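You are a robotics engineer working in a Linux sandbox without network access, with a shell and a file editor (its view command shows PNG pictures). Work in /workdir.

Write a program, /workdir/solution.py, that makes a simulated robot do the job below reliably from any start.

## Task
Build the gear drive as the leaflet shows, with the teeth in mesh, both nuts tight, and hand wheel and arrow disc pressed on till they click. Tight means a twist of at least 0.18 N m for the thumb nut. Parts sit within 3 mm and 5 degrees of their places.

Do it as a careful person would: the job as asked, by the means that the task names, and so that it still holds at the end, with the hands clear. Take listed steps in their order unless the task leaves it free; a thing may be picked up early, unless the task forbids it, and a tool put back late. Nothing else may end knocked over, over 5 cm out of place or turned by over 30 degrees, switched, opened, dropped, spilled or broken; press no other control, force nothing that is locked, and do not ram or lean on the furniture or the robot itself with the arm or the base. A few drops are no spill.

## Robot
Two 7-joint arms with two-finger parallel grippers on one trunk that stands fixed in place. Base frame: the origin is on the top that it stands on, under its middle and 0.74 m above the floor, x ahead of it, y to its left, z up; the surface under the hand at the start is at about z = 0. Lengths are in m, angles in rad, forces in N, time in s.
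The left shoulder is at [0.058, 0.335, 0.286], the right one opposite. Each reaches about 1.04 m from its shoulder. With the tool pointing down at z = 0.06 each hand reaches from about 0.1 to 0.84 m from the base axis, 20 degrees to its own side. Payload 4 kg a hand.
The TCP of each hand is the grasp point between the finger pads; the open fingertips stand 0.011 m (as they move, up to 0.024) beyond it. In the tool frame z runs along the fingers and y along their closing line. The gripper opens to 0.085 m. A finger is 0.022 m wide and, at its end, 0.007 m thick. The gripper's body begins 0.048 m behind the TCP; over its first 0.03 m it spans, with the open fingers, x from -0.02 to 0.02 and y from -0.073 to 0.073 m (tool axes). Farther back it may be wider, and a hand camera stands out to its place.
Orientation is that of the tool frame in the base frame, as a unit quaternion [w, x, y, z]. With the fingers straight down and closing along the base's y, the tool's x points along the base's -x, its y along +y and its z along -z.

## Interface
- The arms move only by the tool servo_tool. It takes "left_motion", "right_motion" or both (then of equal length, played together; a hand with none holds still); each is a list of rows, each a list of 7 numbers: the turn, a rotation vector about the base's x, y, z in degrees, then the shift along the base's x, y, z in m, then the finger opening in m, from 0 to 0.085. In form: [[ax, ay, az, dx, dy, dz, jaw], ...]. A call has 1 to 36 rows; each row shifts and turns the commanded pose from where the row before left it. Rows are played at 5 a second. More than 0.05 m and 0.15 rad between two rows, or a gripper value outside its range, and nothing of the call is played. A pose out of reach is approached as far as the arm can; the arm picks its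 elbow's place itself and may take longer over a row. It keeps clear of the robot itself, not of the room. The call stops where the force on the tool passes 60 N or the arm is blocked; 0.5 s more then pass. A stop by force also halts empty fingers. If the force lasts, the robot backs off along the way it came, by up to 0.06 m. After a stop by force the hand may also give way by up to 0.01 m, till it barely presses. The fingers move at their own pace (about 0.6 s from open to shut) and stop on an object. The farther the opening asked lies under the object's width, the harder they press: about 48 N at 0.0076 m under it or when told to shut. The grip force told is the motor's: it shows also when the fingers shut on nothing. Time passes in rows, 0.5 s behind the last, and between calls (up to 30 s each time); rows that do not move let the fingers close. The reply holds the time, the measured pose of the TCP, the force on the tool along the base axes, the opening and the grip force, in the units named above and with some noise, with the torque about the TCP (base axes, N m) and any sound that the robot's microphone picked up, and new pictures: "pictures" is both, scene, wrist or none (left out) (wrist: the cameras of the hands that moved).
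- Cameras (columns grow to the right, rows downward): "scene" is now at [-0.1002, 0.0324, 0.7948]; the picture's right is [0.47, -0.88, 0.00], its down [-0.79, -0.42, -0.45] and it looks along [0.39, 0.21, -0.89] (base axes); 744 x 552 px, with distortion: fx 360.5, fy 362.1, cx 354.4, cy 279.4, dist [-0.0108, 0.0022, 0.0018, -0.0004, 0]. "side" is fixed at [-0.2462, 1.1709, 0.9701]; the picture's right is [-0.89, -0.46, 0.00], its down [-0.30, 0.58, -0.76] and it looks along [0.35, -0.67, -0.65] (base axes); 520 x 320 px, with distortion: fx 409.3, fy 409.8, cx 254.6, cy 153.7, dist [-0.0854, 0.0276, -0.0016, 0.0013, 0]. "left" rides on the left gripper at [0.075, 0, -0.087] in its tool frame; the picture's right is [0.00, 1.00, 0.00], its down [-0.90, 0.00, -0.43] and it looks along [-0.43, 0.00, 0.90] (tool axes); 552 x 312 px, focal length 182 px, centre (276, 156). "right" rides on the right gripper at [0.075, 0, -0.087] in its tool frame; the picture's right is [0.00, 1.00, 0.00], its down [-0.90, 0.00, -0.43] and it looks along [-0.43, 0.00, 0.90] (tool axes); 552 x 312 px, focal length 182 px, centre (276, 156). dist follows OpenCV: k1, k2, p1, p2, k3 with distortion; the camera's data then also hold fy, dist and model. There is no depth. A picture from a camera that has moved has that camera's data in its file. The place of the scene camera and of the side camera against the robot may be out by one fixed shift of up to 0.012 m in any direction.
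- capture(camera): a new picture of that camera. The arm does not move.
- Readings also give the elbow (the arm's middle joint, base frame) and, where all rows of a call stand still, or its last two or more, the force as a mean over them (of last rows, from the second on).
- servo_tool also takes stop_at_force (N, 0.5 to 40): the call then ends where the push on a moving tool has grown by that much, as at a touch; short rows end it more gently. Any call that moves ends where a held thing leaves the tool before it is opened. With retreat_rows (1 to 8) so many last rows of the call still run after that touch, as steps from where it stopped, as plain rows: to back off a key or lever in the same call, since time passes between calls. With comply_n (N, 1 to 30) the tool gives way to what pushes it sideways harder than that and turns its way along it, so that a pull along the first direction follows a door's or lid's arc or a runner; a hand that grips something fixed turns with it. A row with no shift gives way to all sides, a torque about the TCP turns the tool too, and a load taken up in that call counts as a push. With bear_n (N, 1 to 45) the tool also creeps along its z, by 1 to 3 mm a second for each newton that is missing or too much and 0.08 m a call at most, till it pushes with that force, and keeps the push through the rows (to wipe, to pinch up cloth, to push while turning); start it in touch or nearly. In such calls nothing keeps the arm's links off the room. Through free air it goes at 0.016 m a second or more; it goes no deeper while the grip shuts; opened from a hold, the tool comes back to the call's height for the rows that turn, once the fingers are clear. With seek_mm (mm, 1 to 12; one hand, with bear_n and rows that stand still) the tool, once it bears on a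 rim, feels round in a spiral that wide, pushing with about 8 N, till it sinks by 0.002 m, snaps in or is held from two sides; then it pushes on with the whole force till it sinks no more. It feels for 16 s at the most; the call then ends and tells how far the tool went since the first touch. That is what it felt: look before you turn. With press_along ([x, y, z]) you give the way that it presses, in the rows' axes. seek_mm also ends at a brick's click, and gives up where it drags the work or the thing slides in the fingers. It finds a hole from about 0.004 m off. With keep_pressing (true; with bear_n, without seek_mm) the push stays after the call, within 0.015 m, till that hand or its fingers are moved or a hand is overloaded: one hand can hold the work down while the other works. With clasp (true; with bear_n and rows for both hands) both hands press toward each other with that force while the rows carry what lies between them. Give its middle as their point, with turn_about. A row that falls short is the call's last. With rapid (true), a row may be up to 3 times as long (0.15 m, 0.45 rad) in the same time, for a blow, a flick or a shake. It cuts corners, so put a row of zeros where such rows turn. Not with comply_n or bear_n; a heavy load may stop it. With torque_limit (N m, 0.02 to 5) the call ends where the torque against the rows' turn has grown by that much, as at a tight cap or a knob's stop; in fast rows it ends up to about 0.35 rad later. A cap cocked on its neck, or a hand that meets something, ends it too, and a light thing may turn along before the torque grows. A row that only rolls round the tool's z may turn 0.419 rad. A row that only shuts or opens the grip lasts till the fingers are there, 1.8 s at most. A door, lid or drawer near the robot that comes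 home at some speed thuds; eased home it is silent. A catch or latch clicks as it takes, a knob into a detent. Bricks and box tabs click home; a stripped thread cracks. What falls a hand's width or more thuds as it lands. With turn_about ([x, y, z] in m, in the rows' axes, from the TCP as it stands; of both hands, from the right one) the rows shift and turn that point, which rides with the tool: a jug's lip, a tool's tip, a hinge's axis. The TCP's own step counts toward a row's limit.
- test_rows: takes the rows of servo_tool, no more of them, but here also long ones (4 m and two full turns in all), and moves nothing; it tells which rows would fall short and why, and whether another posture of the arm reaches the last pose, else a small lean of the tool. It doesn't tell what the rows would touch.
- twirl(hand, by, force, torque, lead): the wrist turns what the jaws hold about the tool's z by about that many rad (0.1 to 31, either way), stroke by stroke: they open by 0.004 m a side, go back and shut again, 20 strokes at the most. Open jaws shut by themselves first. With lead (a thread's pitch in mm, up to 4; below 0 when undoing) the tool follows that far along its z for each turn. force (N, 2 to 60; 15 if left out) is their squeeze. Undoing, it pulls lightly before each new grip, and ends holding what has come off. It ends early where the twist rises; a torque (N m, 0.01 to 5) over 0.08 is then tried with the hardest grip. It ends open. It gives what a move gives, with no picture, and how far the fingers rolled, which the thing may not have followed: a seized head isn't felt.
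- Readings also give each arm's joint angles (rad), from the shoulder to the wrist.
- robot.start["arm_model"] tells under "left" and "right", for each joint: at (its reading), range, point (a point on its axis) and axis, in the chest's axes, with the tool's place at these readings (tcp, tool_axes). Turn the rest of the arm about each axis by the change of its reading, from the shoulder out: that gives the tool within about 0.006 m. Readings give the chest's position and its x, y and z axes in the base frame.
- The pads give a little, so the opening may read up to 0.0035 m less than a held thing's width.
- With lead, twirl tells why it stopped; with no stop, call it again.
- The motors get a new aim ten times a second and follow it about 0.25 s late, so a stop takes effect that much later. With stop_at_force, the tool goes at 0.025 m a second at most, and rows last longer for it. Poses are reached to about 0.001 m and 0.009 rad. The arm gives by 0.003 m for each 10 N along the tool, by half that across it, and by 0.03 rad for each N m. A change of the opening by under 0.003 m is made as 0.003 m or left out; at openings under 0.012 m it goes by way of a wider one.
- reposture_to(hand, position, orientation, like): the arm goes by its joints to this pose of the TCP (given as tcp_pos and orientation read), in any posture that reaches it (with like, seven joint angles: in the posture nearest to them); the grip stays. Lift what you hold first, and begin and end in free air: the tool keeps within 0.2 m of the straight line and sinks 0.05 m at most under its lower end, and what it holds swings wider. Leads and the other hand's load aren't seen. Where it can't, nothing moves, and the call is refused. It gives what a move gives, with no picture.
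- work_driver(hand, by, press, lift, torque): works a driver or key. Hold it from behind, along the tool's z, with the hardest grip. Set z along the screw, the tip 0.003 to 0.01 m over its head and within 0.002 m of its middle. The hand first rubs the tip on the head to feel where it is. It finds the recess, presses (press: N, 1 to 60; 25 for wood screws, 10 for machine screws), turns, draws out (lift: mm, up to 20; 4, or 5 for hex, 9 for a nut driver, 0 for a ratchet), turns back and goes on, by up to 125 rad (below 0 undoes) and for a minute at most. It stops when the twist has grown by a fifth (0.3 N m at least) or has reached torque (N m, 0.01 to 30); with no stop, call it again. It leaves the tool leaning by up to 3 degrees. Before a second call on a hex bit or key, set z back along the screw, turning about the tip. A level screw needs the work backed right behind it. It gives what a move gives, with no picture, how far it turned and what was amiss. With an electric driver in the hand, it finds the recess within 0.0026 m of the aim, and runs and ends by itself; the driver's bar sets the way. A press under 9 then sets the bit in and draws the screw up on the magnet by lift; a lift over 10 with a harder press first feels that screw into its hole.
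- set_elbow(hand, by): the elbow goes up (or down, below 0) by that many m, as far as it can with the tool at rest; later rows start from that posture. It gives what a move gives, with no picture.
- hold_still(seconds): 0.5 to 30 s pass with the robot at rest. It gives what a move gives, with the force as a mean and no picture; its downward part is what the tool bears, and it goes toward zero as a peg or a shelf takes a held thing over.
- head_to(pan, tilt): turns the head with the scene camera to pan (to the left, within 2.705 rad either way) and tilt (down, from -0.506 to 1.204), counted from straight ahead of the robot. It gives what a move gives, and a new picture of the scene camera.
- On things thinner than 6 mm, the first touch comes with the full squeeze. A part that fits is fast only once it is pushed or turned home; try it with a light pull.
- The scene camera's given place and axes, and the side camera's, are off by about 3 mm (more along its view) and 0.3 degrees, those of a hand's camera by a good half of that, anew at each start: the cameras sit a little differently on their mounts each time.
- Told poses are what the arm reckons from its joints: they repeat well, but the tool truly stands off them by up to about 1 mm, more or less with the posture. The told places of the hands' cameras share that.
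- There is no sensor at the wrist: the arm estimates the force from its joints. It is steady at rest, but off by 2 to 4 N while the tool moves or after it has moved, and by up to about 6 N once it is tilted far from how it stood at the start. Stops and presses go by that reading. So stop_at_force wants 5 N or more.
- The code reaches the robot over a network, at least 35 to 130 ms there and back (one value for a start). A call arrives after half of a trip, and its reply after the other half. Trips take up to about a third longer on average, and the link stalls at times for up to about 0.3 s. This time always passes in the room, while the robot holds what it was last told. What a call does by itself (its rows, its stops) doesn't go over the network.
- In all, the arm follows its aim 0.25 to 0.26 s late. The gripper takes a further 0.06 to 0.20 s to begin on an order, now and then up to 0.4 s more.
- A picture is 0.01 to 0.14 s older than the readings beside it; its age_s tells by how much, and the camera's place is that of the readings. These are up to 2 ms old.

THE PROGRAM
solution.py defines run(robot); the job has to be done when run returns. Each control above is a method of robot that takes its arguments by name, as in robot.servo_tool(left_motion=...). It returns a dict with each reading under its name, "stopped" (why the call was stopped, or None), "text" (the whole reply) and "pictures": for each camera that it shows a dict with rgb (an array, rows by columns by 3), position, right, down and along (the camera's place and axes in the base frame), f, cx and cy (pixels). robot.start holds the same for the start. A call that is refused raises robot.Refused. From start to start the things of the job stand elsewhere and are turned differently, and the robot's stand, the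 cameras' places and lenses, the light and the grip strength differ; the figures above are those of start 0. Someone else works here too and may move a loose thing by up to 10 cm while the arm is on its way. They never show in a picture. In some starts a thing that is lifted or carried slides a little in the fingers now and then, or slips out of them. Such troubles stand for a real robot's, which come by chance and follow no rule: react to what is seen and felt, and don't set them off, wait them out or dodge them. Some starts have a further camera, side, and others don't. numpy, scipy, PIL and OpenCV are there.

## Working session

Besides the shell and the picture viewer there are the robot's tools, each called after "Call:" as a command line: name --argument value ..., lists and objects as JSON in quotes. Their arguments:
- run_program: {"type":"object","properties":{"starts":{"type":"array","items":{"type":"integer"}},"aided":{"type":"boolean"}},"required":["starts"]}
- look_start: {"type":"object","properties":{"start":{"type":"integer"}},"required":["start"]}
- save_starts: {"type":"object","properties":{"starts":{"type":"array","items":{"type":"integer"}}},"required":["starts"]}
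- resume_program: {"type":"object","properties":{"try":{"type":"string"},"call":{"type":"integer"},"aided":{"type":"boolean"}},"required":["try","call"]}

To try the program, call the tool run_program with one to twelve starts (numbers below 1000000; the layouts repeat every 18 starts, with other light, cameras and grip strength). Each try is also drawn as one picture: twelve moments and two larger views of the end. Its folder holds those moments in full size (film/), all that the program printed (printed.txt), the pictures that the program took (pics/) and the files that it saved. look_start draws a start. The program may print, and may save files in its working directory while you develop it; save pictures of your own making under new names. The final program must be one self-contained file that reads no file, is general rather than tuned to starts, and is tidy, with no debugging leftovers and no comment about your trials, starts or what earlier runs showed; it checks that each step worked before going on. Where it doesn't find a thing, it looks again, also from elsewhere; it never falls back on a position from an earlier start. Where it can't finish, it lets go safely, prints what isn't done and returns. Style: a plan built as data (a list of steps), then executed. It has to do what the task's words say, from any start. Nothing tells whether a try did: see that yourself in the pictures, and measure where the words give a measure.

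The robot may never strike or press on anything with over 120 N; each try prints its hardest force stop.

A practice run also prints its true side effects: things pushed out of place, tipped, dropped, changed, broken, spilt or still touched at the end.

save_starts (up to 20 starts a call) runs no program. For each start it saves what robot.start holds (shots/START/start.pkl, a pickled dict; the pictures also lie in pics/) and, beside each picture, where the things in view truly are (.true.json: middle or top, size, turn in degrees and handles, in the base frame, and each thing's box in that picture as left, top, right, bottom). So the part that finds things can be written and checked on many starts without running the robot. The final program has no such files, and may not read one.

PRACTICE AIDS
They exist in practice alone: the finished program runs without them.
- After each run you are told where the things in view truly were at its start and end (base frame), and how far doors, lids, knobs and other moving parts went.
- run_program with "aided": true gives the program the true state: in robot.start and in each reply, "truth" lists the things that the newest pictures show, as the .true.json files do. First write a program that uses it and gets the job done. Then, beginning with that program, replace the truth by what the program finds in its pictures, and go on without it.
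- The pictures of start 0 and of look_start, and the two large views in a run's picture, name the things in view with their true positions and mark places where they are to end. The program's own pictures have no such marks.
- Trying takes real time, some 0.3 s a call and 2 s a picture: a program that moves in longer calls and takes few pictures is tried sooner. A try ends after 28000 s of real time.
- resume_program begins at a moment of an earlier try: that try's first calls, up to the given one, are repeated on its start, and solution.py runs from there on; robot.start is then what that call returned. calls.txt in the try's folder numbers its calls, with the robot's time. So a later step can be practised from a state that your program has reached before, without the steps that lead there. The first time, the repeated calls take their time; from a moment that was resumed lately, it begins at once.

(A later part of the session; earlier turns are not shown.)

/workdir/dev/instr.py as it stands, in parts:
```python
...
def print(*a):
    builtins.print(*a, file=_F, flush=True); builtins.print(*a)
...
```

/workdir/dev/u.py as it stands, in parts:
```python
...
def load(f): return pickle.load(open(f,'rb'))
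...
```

Call:
run_program --starts '[600000,600001,600002,600003,600004,600005,600006,600007,600008,600009,600010,600011]'

```text
start 600000: the program ran to its end; ended at 819 s after 465 calls; force stops 0; side effects: none; picture: runs/047_start600000/film.png
truly, at the start (base frame, m): gear drive bed middle [0.365, 0.248, 0.031], turned 18.0 degrees; red pinion middle [0.633, 0.4, 0.03], turned -135.0 degrees; yellow double gear middle [0.516, 0.403, 0.015], turned -135.0 degrees; green double gear middle [0.571, 0.465, 0.015], turned -135.0 degrees; blue gear middle [0.578, 0.344, 0.02], turned -135.0 degrees; short spacer middle [0.425, 0.552, 0.005], turned -176.0 degrees; short spacer middle [0.368, 0.53, 0.005], turned 176.0 degrees; tall spacer middle [0.46, 0.501, 0.015], turned -163.0 degrees; bridge bar middle [0.138, 0.007, 0.016], turned -45.0 degrees; thumb nut middle [0.092, 0.256, 0.008], turned -35.0 degrees; thumb nut middle [0.14, 0.179, 0.013], turned 23.0 degrees; orange hand wheel middle [0.263, -0.007, 0.02], turned 50.0 degrees; black arrow disc middle [0.203, 0.051, 0.011], turned 9.0 degrees; gear drive leaflet middle [0.548, 0.047, 0.133], turned -136.0 degrees; gear tray middle [0.544, 0.431, 0.006], turned -135.0 degrees; fittings tray middle [0.178, 0.046, 0.007], turned -135.0 degrees
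truly, at the end (base frame, m): gear drive bed middle [0.365, 0.247, 0.031], turned 18.0 degrees; red pinion middle [0.307, 0.229, 0.037], turned -130.0 degrees; yellow double gear middle [0.346, 0.241, 0.022], turned -126.0 degrees; green double gear middle [0.384, 0.253, 0.032], turned -147.0 degrees; blue gear middle [0.422, 0.266, 0.047], turned 153.0 degrees; short spacer middle [0.346, 0.241, 0.036], turned -176.0 degrees; short spacer middle [0.383, 0.253, 0.017], turned 86.0 degrees; tall spacer middle [0.421, 0.266, 0.022], turned -174.0 degrees; bridge bar middle [0.364, 0.247, 0.046], turned 18.0 degrees; thumb nut middle [0.26, 0.213, 0.056], turned 18.0 degrees; thumb nut middle [0.469, 0.282, 0.056], turned -81.0 degrees; orange hand wheel middle [0.307, 0.229, 0.067], turned 18.0 degrees; black arrow disc middle [0.422, 0.266, 0.058], turned 19.0 degrees
The gear drive is built.

start 600001: the program ran to its end; ended at 1136 s after 560 calls; force stops 0; side effects: none; picture: runs/047_start600001/film.png
truly, at the start (base frame, m): gear drive bed middle [0.253, 0.032, 0.031], turned -174.0 degrees; red pinion middle [0.365, 0.28, 0.03], turned -90.0 degrees; yellow double gear middle [0.28, 0.2, 0.015], turned -90.0 degrees; green double gear middle [0.275, 0.282, 0.015], turned -90.0 degrees; blue gear middle [0.365, 0.202, 0.02], turned -90.0 degrees; short spacer middle [0.142, 0.276, 0.005], turned -31.0 degrees; short spacer middle [0.028, 0.203, 0.005], turned -151.0 degrees; tall spacer middle [0.181, 0.215, 0.015], turned 31.0 degrees; bridge bar middle [0.295, -0.346, 0.016], turned 0.0 degrees; thumb nut middle [0.055, -0.22, 0.008], turned 81.0 degrees; thumb nut middle [0.185, -0.261, 0.013], turned 93.0 degrees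; orange hand wheel middle [0.39, -0.275, 0.02], turned 113.0 degrees; black arrow disc middle [0.301, -0.286, 0.011], turned -54.0 degrees; gear drive leaflet middle [0.529, 0.03, 0.133], turned -90.0 degrees; gear tray middle [0.28, 0.24, 0.006], turned -90.0 degrees; fittings tray middle [0.295, -0.29, 0.007], turned -90.0 degrees
truly, at the end (base frame, m): gear drive bed middle [0.252, 0.032, 0.031], turned -173.0 degrees; red pinion middle [0.312, 0.039, 0.037], turned -42.0 degrees; yellow double gear middle [0.272, 0.034, 0.022], turned -36.0 degrees; green double gear middle [0.232, 0.03, 0.032], turned -4.0 degrees; blue gear middle [0.193, 0.025, 0.047], turned -41.0 degrees; short spacer middle [0.273, 0.035, 0.036], turned -102.0 degrees; bridge bar middle [0.252, 0.033, 0.046], turned 7.0 degrees; thumb nut middle [0.362, 0.045, 0.056], turned 15.0 degrees; thumb nut middle [0.143, 0.019, 0.056], turned -140.0 degrees; orange hand wheel middle [0.312, 0.039, 0.067], turned -174.0 degrees; black arrow disc middle [0.193, 0.025, 0.058], turned -174.0 degrees; teal t-shirt middle [0.242, 0.538, 0.044], its own corners (two of the hem, then the upper outer ends) [[0.148, 0.53, 0.003], [0.252, 0.556, 0.002], [0.161, 0.409, 0.012], [0.173, 0.597, 0.001]], the middle of its top edge [0.352, 0.506, 0.005], 12% lying open
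mount the short spacer at +20 mm: the right arm was stopped on its way (stopped in row 9 (right hand): the held thing left the tool; the commanded pose is now the measured one)
mount the short spacer at +20 mm: the short spacer is not at its place
mount the thumb nut at +110 mm: the left arm was stopped on its way (stopped in row 9 (left hand): the held thing left the tool; the commanded pose is now the measured one)
mount the thumb nut at +110 mm: the thumb nut is not at its place
mount the hand wheel at -60 mm: the fingers did not close on the hand wheel
The gear drive is built.

start 600002: the program ran to its end; ended at 1028 s after 599 calls; force stops 0; side effects: none; picture: runs/047_start600002/film.png
truly, at the start (base frame, m): gear drive bed middle [0.385, 0.304, 0.031], turned -32.0 degrees; red pinion middle [0.633, 0.4, 0.03], turned -135.0 degrees; yellow double gear middle [0.516, 0.403, 0.015], turned -135.0 degrees; green double gear middle [0.571, 0.465, 0.015], turned -135.0 degrees; blue gear middle [0.578, 0.344, 0.02], turned -135.0 degrees; short spacer middle [0.433, 0.456, 0.01], turned 178.0 degrees; short spacer middle [0.416, 0.624, 0.005], turned -91.0 degrees; tall spacer middle [0.384, 0.498, 0.01], turned -146.0 degrees; bridge bar middle [0.134, 0.021, 0.016], turned -44.0 degrees; thumb nut middle [0.12, 0.108, 0.013], turned 31.0 degrees; thumb nut middle [0.09, 0.149, 0.013], turned 127.0 degrees; orange hand wheel middle [0.223, 0.018, 0.02], turned -148.0 degrees; black arrow disc middle [0.202, 0.112, 0.011], turned 92.0 degrees; gear drive leaflet middle [0.498, 0.002, 0.133], turned -136.0 degrees; gear tray middle [0.544, 0.431, 0.006], turned -135.0 degrees; teal t-shirt middle [0.728, 0.669, 0.044],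 its own corners (two of the hem, then the upper outer ends) [[0.656, 0.73, 0.003], [0.748, 0.675, 0.002], [0.58, 0.635, 0.012], [0.721, 0.76, 0.001]], the middle of its top edge [0.783, 0.569, 0.005], 12% lying open
truly, at the end (base frame, m): gear drive bed middle [0.383, 0.304, 0.031], turned -32.0 degrees; red pinion middle [0.333, 0.336, 0.037], turned -128.0 degrees; yellow double gear middle [0.367, 0.315, 0.022], turned -172.0 degrees; green double gear middle [0.4, 0.294, 0.032], turned 160.0 degrees; blue gear middle [0.435, 0.272, 0.047], turned -93.0 degrees; bridge bar middle [0.383, 0.304, 0.046], turned -32.0 degrees; thumb nut middle [0.477, 0.246, 0.056], turned -53.0 degrees; thumb nut middle [0.29, 0.362, 0.056], turned 107.0 degrees; orange hand wheel middle [0.333, 0.336, 0.067], turned -32.0 degrees; black arrow disc middle [0.435, 0.272, 0.058], turned -31.0 degrees
The gear drive is built.

start 600003: the program ran to its end; ended at 847 s after 441 calls; force stops 0; side effects: none; picture: runs/047_start600003/film.png
truly, at the start (base frame, m): gear drive bed middle [0.196, 0.069, 0.031], turned 171.0 degrees; red pinion middle [0.365, 0.33, 0.03], turned -90.0 degrees; yellow double gear middle [0.28, 0.25, 0.015], turned -90.0 degrees; green double gear middle [0.275, 0.332, 0.015], turned -90.0 degrees; blue gear middle [0.365, 0.252, 0.02], turned -90.0 degrees; short spacer middle [0.18, 0.262, 0.01], turned -74.0 degrees; short spacer middle [0.01, 0.252, 0.005], turned -113.0 degrees; tall spacer middle [0.112, 0.213, 0.01], turned -132.0 degrees; bridge bar middle [0.295, -0.296, 0.016], turned 0.0 degrees; thumb nut middle [0.045, -0.18, 0.008], turned 156.0 degrees; thumb nut middle [0.176, -0.253, 0.013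], turned -70.0 degrees; orange hand wheel middle [0.385, -0.219, 0.02], turned 31.0 degrees; black arrow disc middle [0.283, -0.205, 0.011], turned -90.0 degrees; gear drive leaflet middle [0.553, 0.029, 0.133], turned -89.0 degrees; gear tray middle [0.28, 0.29, 0.006], turned -90.0 degrees; teal t-shirt middle [0.242, 0.588, 0.044], its own corners (two of the hem, then the upper outer ends) [[0.148, 0.58, 0.003], [0.252, 0.606, 0.002], [0.161, 0.459, 0.012], [0.173, 0.647, 0.001]], the middle of its top edge [0.352, 0.556, 0.005], 12% lying open
truly, at the end (base frame, m): gear drive bed middle [0.196, 0.07, 0.031], turned 171.0 degrees; red pinion middle [0.255, 0.06, 0.037], turned -2.0 degrees; yellow double gear middle [0.216, 0.067, 0.022], turned -30.0 degrees; green double gear middle [0.176, 0.073, 0.032], turned -32.0 degrees; blue gear middle [0.137, 0.079, 0.047], turned -67.0 degrees; short spacer middle [0.176, 0.073, 0.017], turned -64.0 degrees; short spacer middle [0.215, 0.066, 0.036], turned -50.0 degrees; tall spacer middle [0.137, 0.079, 0.022], turned -176.0 degrees; bridge bar middle [0.197, 0.069, 0.046], turned -9.0 degrees; thumb nut middle [0.305, 0.053, 0.056], turned 129.0 degrees; thumb nut middle [0.087, 0.087, 0.056], turned -75.0 degrees; orange hand wheel middle [0.255, 0.06, 0.067], turned 171.0 degrees; black arrow disc middle [0.137, 0.079, 0.058], turned 172.0 degrees; teal t-shirt middle [0.242, 0.588, 0.044], its own corners (two of the hem, then the upper outer ends) [[0.148, 0.58, 0.003], [0.252, 0.606, 0.002], [0.161, 0.459, 0.012], [0.173, 0.647, 0.001]], the middle of its top edge [0.352, 0.556, 0.005], 12% lying open
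The gear drive is built.

start 600004: the program ran to its end; ended at 1017 s after 597 calls; force stops 0; side effects: none; picture: runs/047_start600004/film.png
truly, at the start (base frame, m): gear drive bed middle [0.283, 0.049, 0.031], turned 159.0 degrees; red pinion middle [0.415, 0.28, 0.03], turned -90.0 degrees; yellow double gear middle [0.33, 0.2, 0.015], turned -90.0 degrees; green double gear middle [0.325, 0.282, 0.015], turned -90.0 degrees; blue gear middle [0.415, 0.202, 0.02], turned -90.0 degrees; short spacer middle [0.154, 0.296, 0.005], turned 41.0 degrees; short spacer middle [0.195, 0.318, 0.005], turned 48.0 degrees; tall spacer middle [0.106, 0.234, 0.01], turned 170.0 degrees; bridge bar middle [0.345, -0.346, 0.016], turned 0.0 degrees; thumb nut middle [0.162, -0.277, 0.008], turned -1.0 degrees; thumb nut middle [0.22, -0.276, 0.013], turned -84.0 degrees; orange hand wheel middle [0.444, -0.288, 0.02], turned 18.0 degrees; black arrow disc middle [0.35, -0.277, 0.011], turned 14.0 degrees; gear drive leaflet middle [0.595, -0.02, 0.133], turned -90.0 degrees; gear tray middle [0.33, 0.24, 0.006], turned -90.0 degrees; fittings tray middle [0.345, -0.29, 0.007], turned -90.0 degrees
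truly, at the end (base frame, m): gear drive bed middle [0.282, 0.05, 0.031], turned 160.0 degrees; red pinion middle [0.339, 0.029, 0.037], turned -176.0 degrees; yellow double gear middle [0.301, 0.043, 0.022], turned -53.0 degrees; green double gear middle [0.263, 0.057, 0.032], turned -37.0 degrees; blue gear middle [0.226, 0.07, 0.047], turned -81.0 degrees; tall spacer middle [0.226, 0.07, 0.022], turned -165.0 degrees; bridge bar middle [0.282, 0.05, 0.046], turned -20.0 degrees; thumb nut middle [0.179, 0.088, 0.056], turned -112.0 degrees; thumb nut middle [0.385, 0.011, 0.056], turned -115.0 degrees; orange hand wheel middle [0.339, 0.029, 0.067], turned 159.0 degrees; black arrow disc middle [0.226, 0.07, 0.058], turned 159.0 degrees; teal t-shirt middle [0.292, 0.538, 0.044], its own corners (two of the hem, then the upper outer ends) [[0.198, 0.53, 0.003], [0.302, 0.556, 0.002], [0.211, 0.409, 0.012], [0.223, 0.597, 0.001]], the middle of its top edge [0.402, 0.506, 0.005], 12% lying open
mount the tall spacer at +60 mm: the right arm was stopped on its way (stopped in row 6 (right hand): the held thing left the tool; the commanded pose is now the measured one)
The gear drive is built.

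start 600005: the program ran to its end; ended at 911 s after 494 calls; force stops 0; side effects: none; picture: runs/047_start600005/film.png
truly, at the start (base frame, m): gear drive bed middle [0.271, 0.047, 0.031], turned 0.0 degrees; red pinion middle [0.415, 0.38, 0.03], turned -90.0 degrees; yellow double gear middle [0.33, 0.3, 0.015], turned -90.0 degrees; green double gear middle [0.325, 0.382, 0.015], turned -90.0 degrees; blue gear middle [0.415, 0.302, 0.02], turned -90.0 degrees; short spacer middle [0.232, 0.316, 0.01], turned -9.0 degrees; short spacer middle [0.172, 0.38, 0.005], turned -118.0 degrees; tall spacer middle [0.111, 0.271, 0.01], turned -83.0 degrees; bridge bar middle [0.345, -0.246, 0.016], turned 0.0 degrees; thumb nut middle [0.131, -0.152, 0.008], turned -109.0 degrees; thumb nut middle [0.085, -0.207, 0.008], turned -52.0 degrees; orange hand wheel middle [0.425, -0.155, 0.02], turned -90.0 degrees; black arrow disc middle [0.302, -0.151, 0.011], turned -82.0 degrees; teal t-shirt middle [0.292, 0.638, 0.044], its own corners (two of the hem, then the upper outer ends) [[0.198, 0.63, 0.003], [0.302, 0.656, 0.002], [0.211, 0.509, 0.012], [0.223, 0.697, 0.001]], the middle of its top edge [0.402, 0.606, 0.005], 12% lying open; gear drive leaflet middle [0.595, 0.08, 0.133], turned -90.0 degrees; fittings tray middle [0.345, -0.19, 0.007], turned -90.0 degrees
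truly, at the end (base frame, m): gear drive bed middle [0.269, 0.047, 0.031], turned -1.0 degrees; red pinion middle [0.21, 0.049, 0.037], turned -174.0 degrees; yellow double gear middle [0.249, 0.047, 0.022], turned -149.0 degrees; green double gear middle [0.289, 0.047, 0.032], turned -20.0 degrees; blue gear middle [0.33, 0.046, 0.047], turned -62.0 degrees; short spacer middle [0.289, 0.047, 0.017], turned -32.0 degrees; short spacer middle [0.25, 0.047, 0.036], turned 167.0 degrees; tall spacer middle [0.33, 0.046, 0.022], turned -29.0 degrees; bridge bar middle [0.269, 0.047, 0.046], turned -1.0 degrees; thumb nut middle [0.379, 0.046, 0.056], turned -74.0 degrees; thumb nut middle [0.159, 0.049, 0.056], turned -37.0 degrees; orange hand wheel middle [0.21, 0.049, 0.067], turned -1.0 degrees; black arrow disc middle [0.33, 0.046, 0.058], turned -1.0 degrees; teal t-shirt middle [0.292, 0.638, 0.044], its own corners (two of the hem, then the upper outer ends) [[0.198, 0.63, 0.003], [0.302, 0.656, 0.002], [0.211, 0.509, 0.012], [0.223, 0.697, 0.001]], the middle of its top edge [0.402, 0.606, 0.005], 12% lying open
mount the short spacer at +20 mm: the short spacer is not where it was
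The gear drive is built.

start 600006: the program ran to its end; ended at 810 s after 430 calls; force stops 0; side effects: none; picture: runs/047_start600006/film.png
truly, at the start (base frame, m): gear drive bed middle [0.306, -0.159, 0.031], turned 7.0 degrees; red pinion middle [0.415, 0.23, 0.03], turned -90.0 degrees; yellow double gear middle [0.33, 0.15, 0.015], turned -90.0 degrees; green double gear middle [0.325, 0.232, 0.015], turned -90.0 degrees; blue gear middle [0.415, 0.152, 0.02], turned -90.0 degrees; short spacer middle [0.155, 0.124, 0.005], turned -162.0 degrees; short spacer middle [0.125, 0.222, 0.005], turned 139.0 degrees; tall spacer middle [0.081, 0.167, 0.01], turned -28.0 degrees; bridge bar middle [0.345, -0.396, 0.016], turned 0.0 degrees; thumb nut middle [0.113, -0.252, 0.008], turned 138.0 degrees; thumb nut middle [0.24, -0.293, 0.013], turned 101.0 degrees; orange hand wheel middle [0.408, -0.329, 0.02], turned 49.0 degrees; black arrow disc middle [0.324, -0.271, 0.011], turned 138.0 degrees; gear drive leaflet middle [0.599, -0.051, 0.133], turned -91.0 degrees; fittings tray middle [0.345, -0.34, 0.007], turned -90.0 degrees; gear tray middle [0.33, 0.19, 0.006], turned -90.0 degrees
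truly, at the end (base frame, m): gear drive bed middle [0.306, -0.158, 0.031], turned 7.0 degrees; red pinion middle [0.246, -0.166, 0.037], turned -156.0 degrees; yellow double gear middle [0.287, -0.161, 0.022], turned -130.0 degrees; green double gear middle [0.326, -0.156, 0.032], turned -19.0 degrees; blue gear middle [0.366, -0.151, 0.047], turned -50.0 degrees; short spacer middle [0.326, -0.156, 0.017], turned 115.0 degrees; short spacer middle [0.287, -0.161, 0.036], turned -88.0 degrees; tall spacer middle [0.366, -0.151, 0.022], turned -22.0 degrees; bridge bar middle [0.307, -0.158, 0.046], turned 6.0 degrees; thumb nut middle [0.415, -0.145, 0.056], turned 108.0 degrees; thumb nut middle [0.197, -0.171, 0.056], turned 55.0 degrees; orange hand wheel middle [0.246, -0.166, 0.067], turned 7.0 degrees; black arrow disc middle [0.366, -0.151, 0.058], turned 7.0 degrees; teal t-shirt middle [0.292, 0.488, 0.044], its own corners (two of the hem, then the upper outer ends) [[0.198, 0.48, 0.003], [0.302, 0.506, 0.002], [0.211, 0.359, 0.012], [0.223, 0.547, 0.001]], the middle of its top edge [0.402, 0.456, 0.005], 12% lying open
The gear drive is built.

start 600007: the program ran to its end; ended at 911 s after 503 calls; force stops 0; side effects: none; picture: runs/047_start600007/film.png
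truly, at the start (base frame, m): gear drive bed middle [0.303, -0.161, 0.031], turned -13.0 degrees; red pinion middle [0.415, 0.18, 0.03], turned -90.0 degrees; yellow double gear middle [0.33, 0.1, 0.015], turned -90.0 degrees; green double gear middle [0.325, 0.182, 0.015], turned -90.0 degrees; blue gear middle [0.415, 0.102, 0.02], turned -90.0 degrees; short spacer middle [0.173, 0.177, 0.005], turned -66.0 degrees; short spacer middle [0.235, 0.235, 0.005], turned -11.0 degrees; tall spacer middle [0.111, 0.19, 0.01], turned -175.0 degrees; bridge bar middle [0.332, -0.431, 0.016], turned 1.0 degrees; thumb nut middle [0.21, -0.334, 0.013], turned -159.0 degrees; thumb nut middle [0.148, -0.392, 0.008], turned 68.0 degrees; orange hand wheel middle [0.407, -0.369, 0.02], turned -137.0 degrees; black arrow disc middle [0.329, -0.36, 0.011], turned -147.0 degrees; gear drive leaflet middle [0.588, -0.124, 0.133], turned -89.0 degrees; fittings tray middle [0.331, -0.375, 0.007], turned -89.0 degrees; gear tray middle [0.33, 0.14, 0.006], turned -90.0 degrees
truly, at the end (base frame, m): gear drive bed middle [0.303, -0.16, 0.031], turned -13.0 degrees; red pinion middle [0.245, -0.146, 0.037], turned -81.0 degrees; yellow double gear middle [0.284, -0.155, 0.022], turned -45.0 degrees; green double gear middle [0.323, -0.164, 0.032], turned -29.0 degrees; blue gear middle [0.361, -0.173, 0.047], turned -75.0 degrees; short spacer middle [0.284, -0.155, 0.036], turned -116.0 degrees; short spacer middle [0.323, -0.164, 0.017], turned 67.0 degrees; tall spacer middle [0.362, -0.173, 0.022], turned -170.0 degrees; bridge bar middle [0.304, -0.159, 0.046], turned -13.0 degrees; thumb nut middle [0.196, -0.135, 0.056], turned 172.0 degrees; thumb nut middle [0.41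, -0.184, 0.056], turned -83.0 degrees; orange hand wheel middle [0.245, -0.146, 0.067], turned -12.0 degrees; black arrow disc middle [0.361, -0.173, 0.058], turned -11.0 degrees; teal t-shirt middle [0.292, 0.438, 0.044], its own corners (two of the hem, then the upper outer ends) [[0.198, 0.43, 0.003], [0.302, 0.456, 0.002], [0.211, 0.309, 0.012], [0.223, 0.497, 0.001]], the middle of its top edge [0.402, 0.406, 0.005], 12% lying open
mount the short spacer at +20 mm: the short spacer is not where it was
The gear drive is built.

start 600008: the program ran to its end; ended at 850 s after 487 calls; force stops 0; side effects: none; picture: runs/047_start600008/film.png
truly, at the start (base frame, m): gear drive bed middle [0.326, 0.012, 0.031], turned 9.0 degrees; red pinion middle [0.415, 0.28, 0.03], turned -90.0 degrees; yellow double gear middle [0.33, 0.2, 0.015], turned -90.0 degrees; green double gear middle [0.325, 0.282, 0.015], turned -90.0 degrees; blue gear middle [0.415, 0.202, 0.02], turned -90.0 degrees; short spacer middle [0.051, 0.163, 0.005], turned -32.0 degrees; short spacer middle [0.228, 0.257, 0.01], turned 137.0 degrees; tall spacer middle [0.164, 0.171, 0.01], turned 30.0 degrees; bridge bar middle [0.345, -0.346, 0.016], turned 0.0 degrees; thumb nut middle [0.191, -0.214, 0.008], turned -147.0 degrees; thumb nut middle [0.237, -0.3, 0.013], turned 9.0 degrees; orange hand wheel middle [0.364, -0.245, 0.02], turned 12.0 degrees; black arrow disc middle [0.286, -0.226, 0.011], turned 79.0 degrees; gear drive leaflet middle [0.599, -0.075, 0.133], turned -90.0 degrees; gear tray middle [0.33, 0.24, 0.006], turned -90.0 degrees; fittings tray middle [0.345, -0.29, 0.007], turned -90.0 degrees
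truly, at the end (base frame, m): gear drive bed middle [0.325, 0.014, 0.031], turned 8.0 degrees; red pinion middle [0.265, 0.005, 0.037], turned -28.0 degrees; yellow double gear middle [0.304, 0.011, 0.022], turned -24.0 degrees; green double gear middle [0.345, 0.016, 0.032], turned -8.0 degrees; blue gear middle [0.384, 0.022, 0.047], turned -54.0 degrees; short spacer middle [0.344, 0.017, 0.017], turned 159.0 degrees; tall spacer middle [0.384, 0.022, 0.022], turned 39.0 degrees; bridge bar middle [0.324, 0.014, 0.046], turned 8.0 degrees; thumb nut middle [0.434, 0.029, 0.056], turned -153.0 degrees; thumb nut middle [0.216, -0.001, 0.056], turned 1.0 degrees; orange hand wheel middle [0.265, 0.005, 0.067], turned 8.0 degrees; black arrow disc middle [0.384, 0.022, 0.058], turned 8.0 degrees; teal t-shirt middle [0.292, 0.538, 0.044], its own corners (two of the hem, then the upper outer ends) [[0.198, 0.53, 0.003], [0.302, 0.556, 0.002], [0.211, 0.409, 0.012], [0.223, 0.597, 0.001]], the middle of its top edge [0.402, 0.506, 0.005], 12% lying open
tighten the thumb nut at +110 mm: the bed has moved
The gear drive is built.

start 600009: the program ran to its end; ended at 817 s after 458 calls; force stops 0; side effects: none; picture: runs/047_start600009/film.png
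truly, at the start (base frame, m): gear drive bed middle [0.338, -0.145, 0.031], turned -13.0 degrees; red pinion middle [0.415, 0.18, 0.03], turned -90.0 degrees; yellow double gear middle [0.33, 0.1, 0.015], turned -90.0 degrees; green double gear middle [0.325, 0.182, 0.015], turned -90.0 degrees; blue gear middle [0.415, 0.102, 0.02], turned -90.0 degrees; short spacer middle [0.221, 0.235, 0.005], turned -83.0 degrees; short spacer middle [0.141, 0.085, 0.005], turned -31.0 degrees; tall spacer middle [0.077, 0.125, 0.01], turned -26.0 degrees; bridge bar middle [0.345, -0.446, 0.016], turned 0.0 degrees; thumb nut middle [0.176, -0.347, 0.008], turned -75.0 degrees; thumb nut middle [0.25, -0.388, 0.013], turned -90.0 degrees; orange hand wheel middle [0.425, -0.355, 0.02], turned -90.0 degrees; black arrow disc middle [0.309, -0.385, 0.011], turned -65.0 degrees; gear drive leaflet middle [0.602, -0.108, 0.133], turned -90.0 degrees; fittings tray middle [0.345, -0.39, 0.007], turned -90.0 degrees; gear tray middle [0.33, 0.14, 0.006], turned -90.0 degrees
truly, at the end (base frame, m): gear drive bed middle [0.338, -0.145, 0.031], turned -14.0 degrees; red pinion middle [0.28, -0.13, 0.037], turned -80.0 degrees; yellow double gear middle [0.319, -0.14, 0.022], turned -46.0 degrees; green double gear middle [0.358, -0.149, 0.032], turned -30.0 degrees; blue gear middle [0.396, -0.159, 0.047], turned -76.0 degrees; short spacer middle [0.318, -0.14, 0.036], turned -6.0 degrees; short spacer middle [0.358, -0.15, 0.017], turned -117.0 degrees; tall spacer middle [0.396, -0.158, 0.022], turned -112.0 degrees; bridge bar middle [0.338, -0.144, 0.046], turned -14.0 degrees; thumb nut middle [0.231, -0.118, 0.056], turned -123.0 degrees; thumb nut middle [0.445,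 -0.171, 0.056], turned -44.0 degrees; orange hand wheel middle [0.28, -0.13, 0.067], turned -15.0 degrees; black arrow disc middle [0.396, -0.159, 0.058], turned -15.0 degrees; teal t-shirt middle [0.292, 0.438, 0.044], its own corners (two of the hem, then the upper outer ends) [[0.198, 0.43, 0.003], [0.302, 0.456, 0.002], [0.211, 0.309, 0.012], [0.223, 0.497, 0.001]], the middle of its top edge [0.402, 0.406, 0.005], 12% lying open; fittings tray middle [0.345, -0.39, 0.007], turned -90.0 degrees
The gear drive is built.

start 600010: the program ran to its end; ended at 1012 s after 539 calls; force stops 0; side effects: none; picture: runs/047_start600010/film.png
truly, at the start (base frame, m): gear drive bed middle [0.317, 0.247, 0.031], turned -61.0 degrees; red pinion middle [0.633, 0.4, 0.03], turned -135.0 degrees; yellow double gear middle [0.516, 0.403, 0.015], turned -135.0 degrees; green double gear middle [0.571, 0.465, 0.015], turned -135.0 degrees; blue gear middle [0.578, 0.344, 0.02], turned -135.0 degrees; short spacer middle [0.496, 0.541, 0.01], turned -35.0 degrees; short spacer middle [0.336, 0.538, 0.005], turned -140.0 degrees; tall spacer middle [0.348, 0.619, 0.01], turned -176.0 degrees; bridge bar middle [0.141, 0.006, 0.016], turned -45.0 degrees; thumb nut middle [0.06, 0.192, 0.008], turned 125.0 degrees; thumb nut middle [0.158, 0.164, 0.013], turned 18.0 degrees; orange hand wheel middle [0.262, 0.014, 0.02], turned -135.0 degrees; black arrow disc middle [0.171, 0.085, 0.011], turned -50.0 degrees; gear drive leaflet middle [0.548, 0.06, 0.133], turned -135.0 degrees; fittings tray middle [0.18, 0.046, 0.007], turned -135.0 degrees; gear tray middle [0.544, 0.431, 0.006], turned -135.0 degrees
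truly, at the end (base frame, m): gear drive bed middle [0.317, 0.247, 0.031], turned -61.0 degrees; red pinion middle [0.288, 0.3, 0.037], turned -139.0 degrees; yellow double gear middle [0.308, 0.265, 0.022], turned -69.0 degrees; green double gear middle [0.327, 0.23, 0.032], turned -74.0 degrees; blue gear middle [0.347, 0.195, 0.047], turned -125.0 degrees; short spacer middle [0.327, 0.23, 0.017], turned -11.0 degrees; short spacer middle [0.308, 0.264, 0.036], turned -93.0 degrees; tall spacer middle [0.347, 0.194, 0.022], turned 177.0 degrees; bridge bar middle [0.318, 0.247, 0.046], turned -61.0 degrees; thumb nut middle [0.264, 0.343, 0.056], turned 105.0 degrees; thumb nut middle [0.371, 0.151, 0.056], turned 85.0 degrees; orange hand wheel middle [0.288, 0.3, 0.067], turned -62.0 degrees; black arrow disc middle [0.347, 0.195, 0.058], turned -60.0 degrees
mount the short spacer at +20 mm: the left arm was stopped on its way (stopped in row 10 (left hand): the held thing left the tool; the commanded pose is now the measured one)
mount the bridge bar at +0 mm: the left arm was stopped on its way (stopped in row 5 (left hand): the held thing left the tool; the commanded pose is now the measured one)
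The gear drive is built.

start 600011: the program ran to its end; ended at 879 s after 508 calls; force stops 0; side effects: none; picture: runs/047_start600011/film.png
truly, at the start (base frame, m): gear drive bed middle [0.296, -0.16, 0.031], turned 161.0 degrees; red pinion middle [0.415, 0.18, 0.03], turned -90.0 degrees; yellow double gear middle [0.33, 0.1, 0.015], turned -90.0 degrees; green double gear middle [0.325, 0.182, 0.015], turned -90.0 degrees; blue gear middle [0.415, 0.102, 0.02], turned -90.0 degrees; short spacer middle [0.231, 0.236, 0.005], turned 159.0 degrees; short spacer middle [0.136, 0.136, 0.005], turned 88.0 degrees; tall spacer middle [0.099, 0.106, 0.01], turned 143.0 degrees; bridge bar middle [0.345, -0.446, 0.016], turned 0.0 degrees; thumb nut middle [0.152, -0.31, 0.008], turned 146.0 degrees; thumb nut middle [0.127, -0.392, 0.008], turned 146.0 degrees; orange hand wheel middle [0.457, -0.376, 0.02], turned -146.0 degrees; black arrow disc middle [0.322, -0.344, 0.011], turned 77.0 degrees; gear drive leaflet middle [0.595, -0.12, 0.133], turned -90.0 degrees; gear tray middle [0.33, 0.14, 0.006], turned -90.0 degrees; fittings tray middle [0.345, -0.39, 0.007], turned -90.0 degrees
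truly, at the end (base frame, m): gear drive bed middle [0.295, -0.159, 0.031], turned 160.0 degrees; red pinion middle [0.352, -0.18, 0.037], turned -85.0 degrees; yellow double gear middle [0.314, -0.166, 0.022], turned -53.0 degrees; green double gear middle [0.277, -0.153, 0.032], turned -36.0 degrees; blue gear middle [0.239, -0.139, 0.047], turned -81.0 degrees; tall spacer middle [0.239, -0.139, 0.022], turned 159.0 degrees; bridge bar middle [0.294, -0.16, 0.046], turned -20.0 degrees; thumb nut middle [0.399, -0.196, 0.056], turned 126.0 degrees; thumb nut middle [0.192, -0.122, 0.056], turned -141.0 degrees; orange hand wheel middle [0.352, -0.18, 0.067], turned 160.0 degrees; black arrow disc middle [0.239, -0.139, 0.058], turned 159.0 degrees; teal t-shirt middle [0.292, 0.438, 0.044], its own corners (two of the hem, then the upper outer ends) [[0.198, 0.43, 0.003], [0.302, 0.456, 0.002], [0.211, 0.309, 0.012], [0.223, 0.497, 0.001]], the middle of its top edge [0.402, 0.406, 0.005], 12% lying open; fittings tray middle [0.345, -0.39, 0.007], turned -90.0 degrees
mount the thumb nut at +110 mm: the thumb nut is not where it was
The gear drive is built.
```

```bash
cd /workdir && cat > tmp/chk2.py <<'E'
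import json,glob,sys,numpy as np,cv2
run=sys.argv[1]; beds=eval(sys.argv[2]); hidden=eval(sys.argv[3])
def proj(d,p):
    p=np.array(p)-d['position']; z=p@d['along']; return p@d['right']/z*182+276,p@d['down']/z*182+156,z,np.linalg.norm(p)
def near(s):
    out=[]
    for f in sorted(glob.glob(f'runs/{run}_start{s}/pics/*.json')):
        if 'scene' in f or 'side' in f or 'true' in f: continue
        d=json.load(open(f)); u,v,z,r=proj(d,[*beds[s][:2],0.04])
        if z>0 and r<0.26 and 60<u<490 and 10<v<300: out.append((f[:-4]+'png',d))
    return out
def tile(s,f):
    im=cv2.imread(f)[:,156:396].copy(); cv2.putText(im,f'{s} {f.split("/")[-1][:-4]}',(5,15),0,0.5,(0,0,255),1); return im
t=[tile(s,near(s)[-1][0]) for s in beds]
rows=[np.hstack(t[:6]),np.hstack(t[6:])]
t=[]
for s in hidden:
    x,y,a=beds[s]; a=np.radians(a)
    for f,d in near(s):
        im=cv2.imread(f).astype(float); ok=[]
        for dy in (-0.015,0.015):
            u,v,z,r=proj(d,[x+.06*np.cos(a)-dy*np.sin(a),y+.06*np.sin(a)+dy*np.cos(a),.041])
            ok.append(0<u<551 and 0<v<311 and im[int(v),int(u),0]>2*im[int(v),int(u),2]+5)
        if all(ok): t.append(tile(s,f)); break
print(len(t)); rows.append(np.hstack(t+[0*t[0]]*(6-len(t))))
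cv2.imwrite('tmp/ends2.png',np.vstack(rows))
E
python tmp/chk2.py 047 "{600000:(.365,.247,18),600001:(.252,.032,-173),600002:(.383,.304,-32),600003:(.196,.07,171),600004:(.282,.05,160),600005:(.269,.047,-1),600006:(.306,-.158,7),600007:(.303,-.16,-13),600008:(.325,.014,8),600009:(.338,-.145,-14),600010:(.317,.247,-61),600011:(.295,-.159,160)}" "[600001,600002,600004,600008,600011,600010]"
```

```text
6
```

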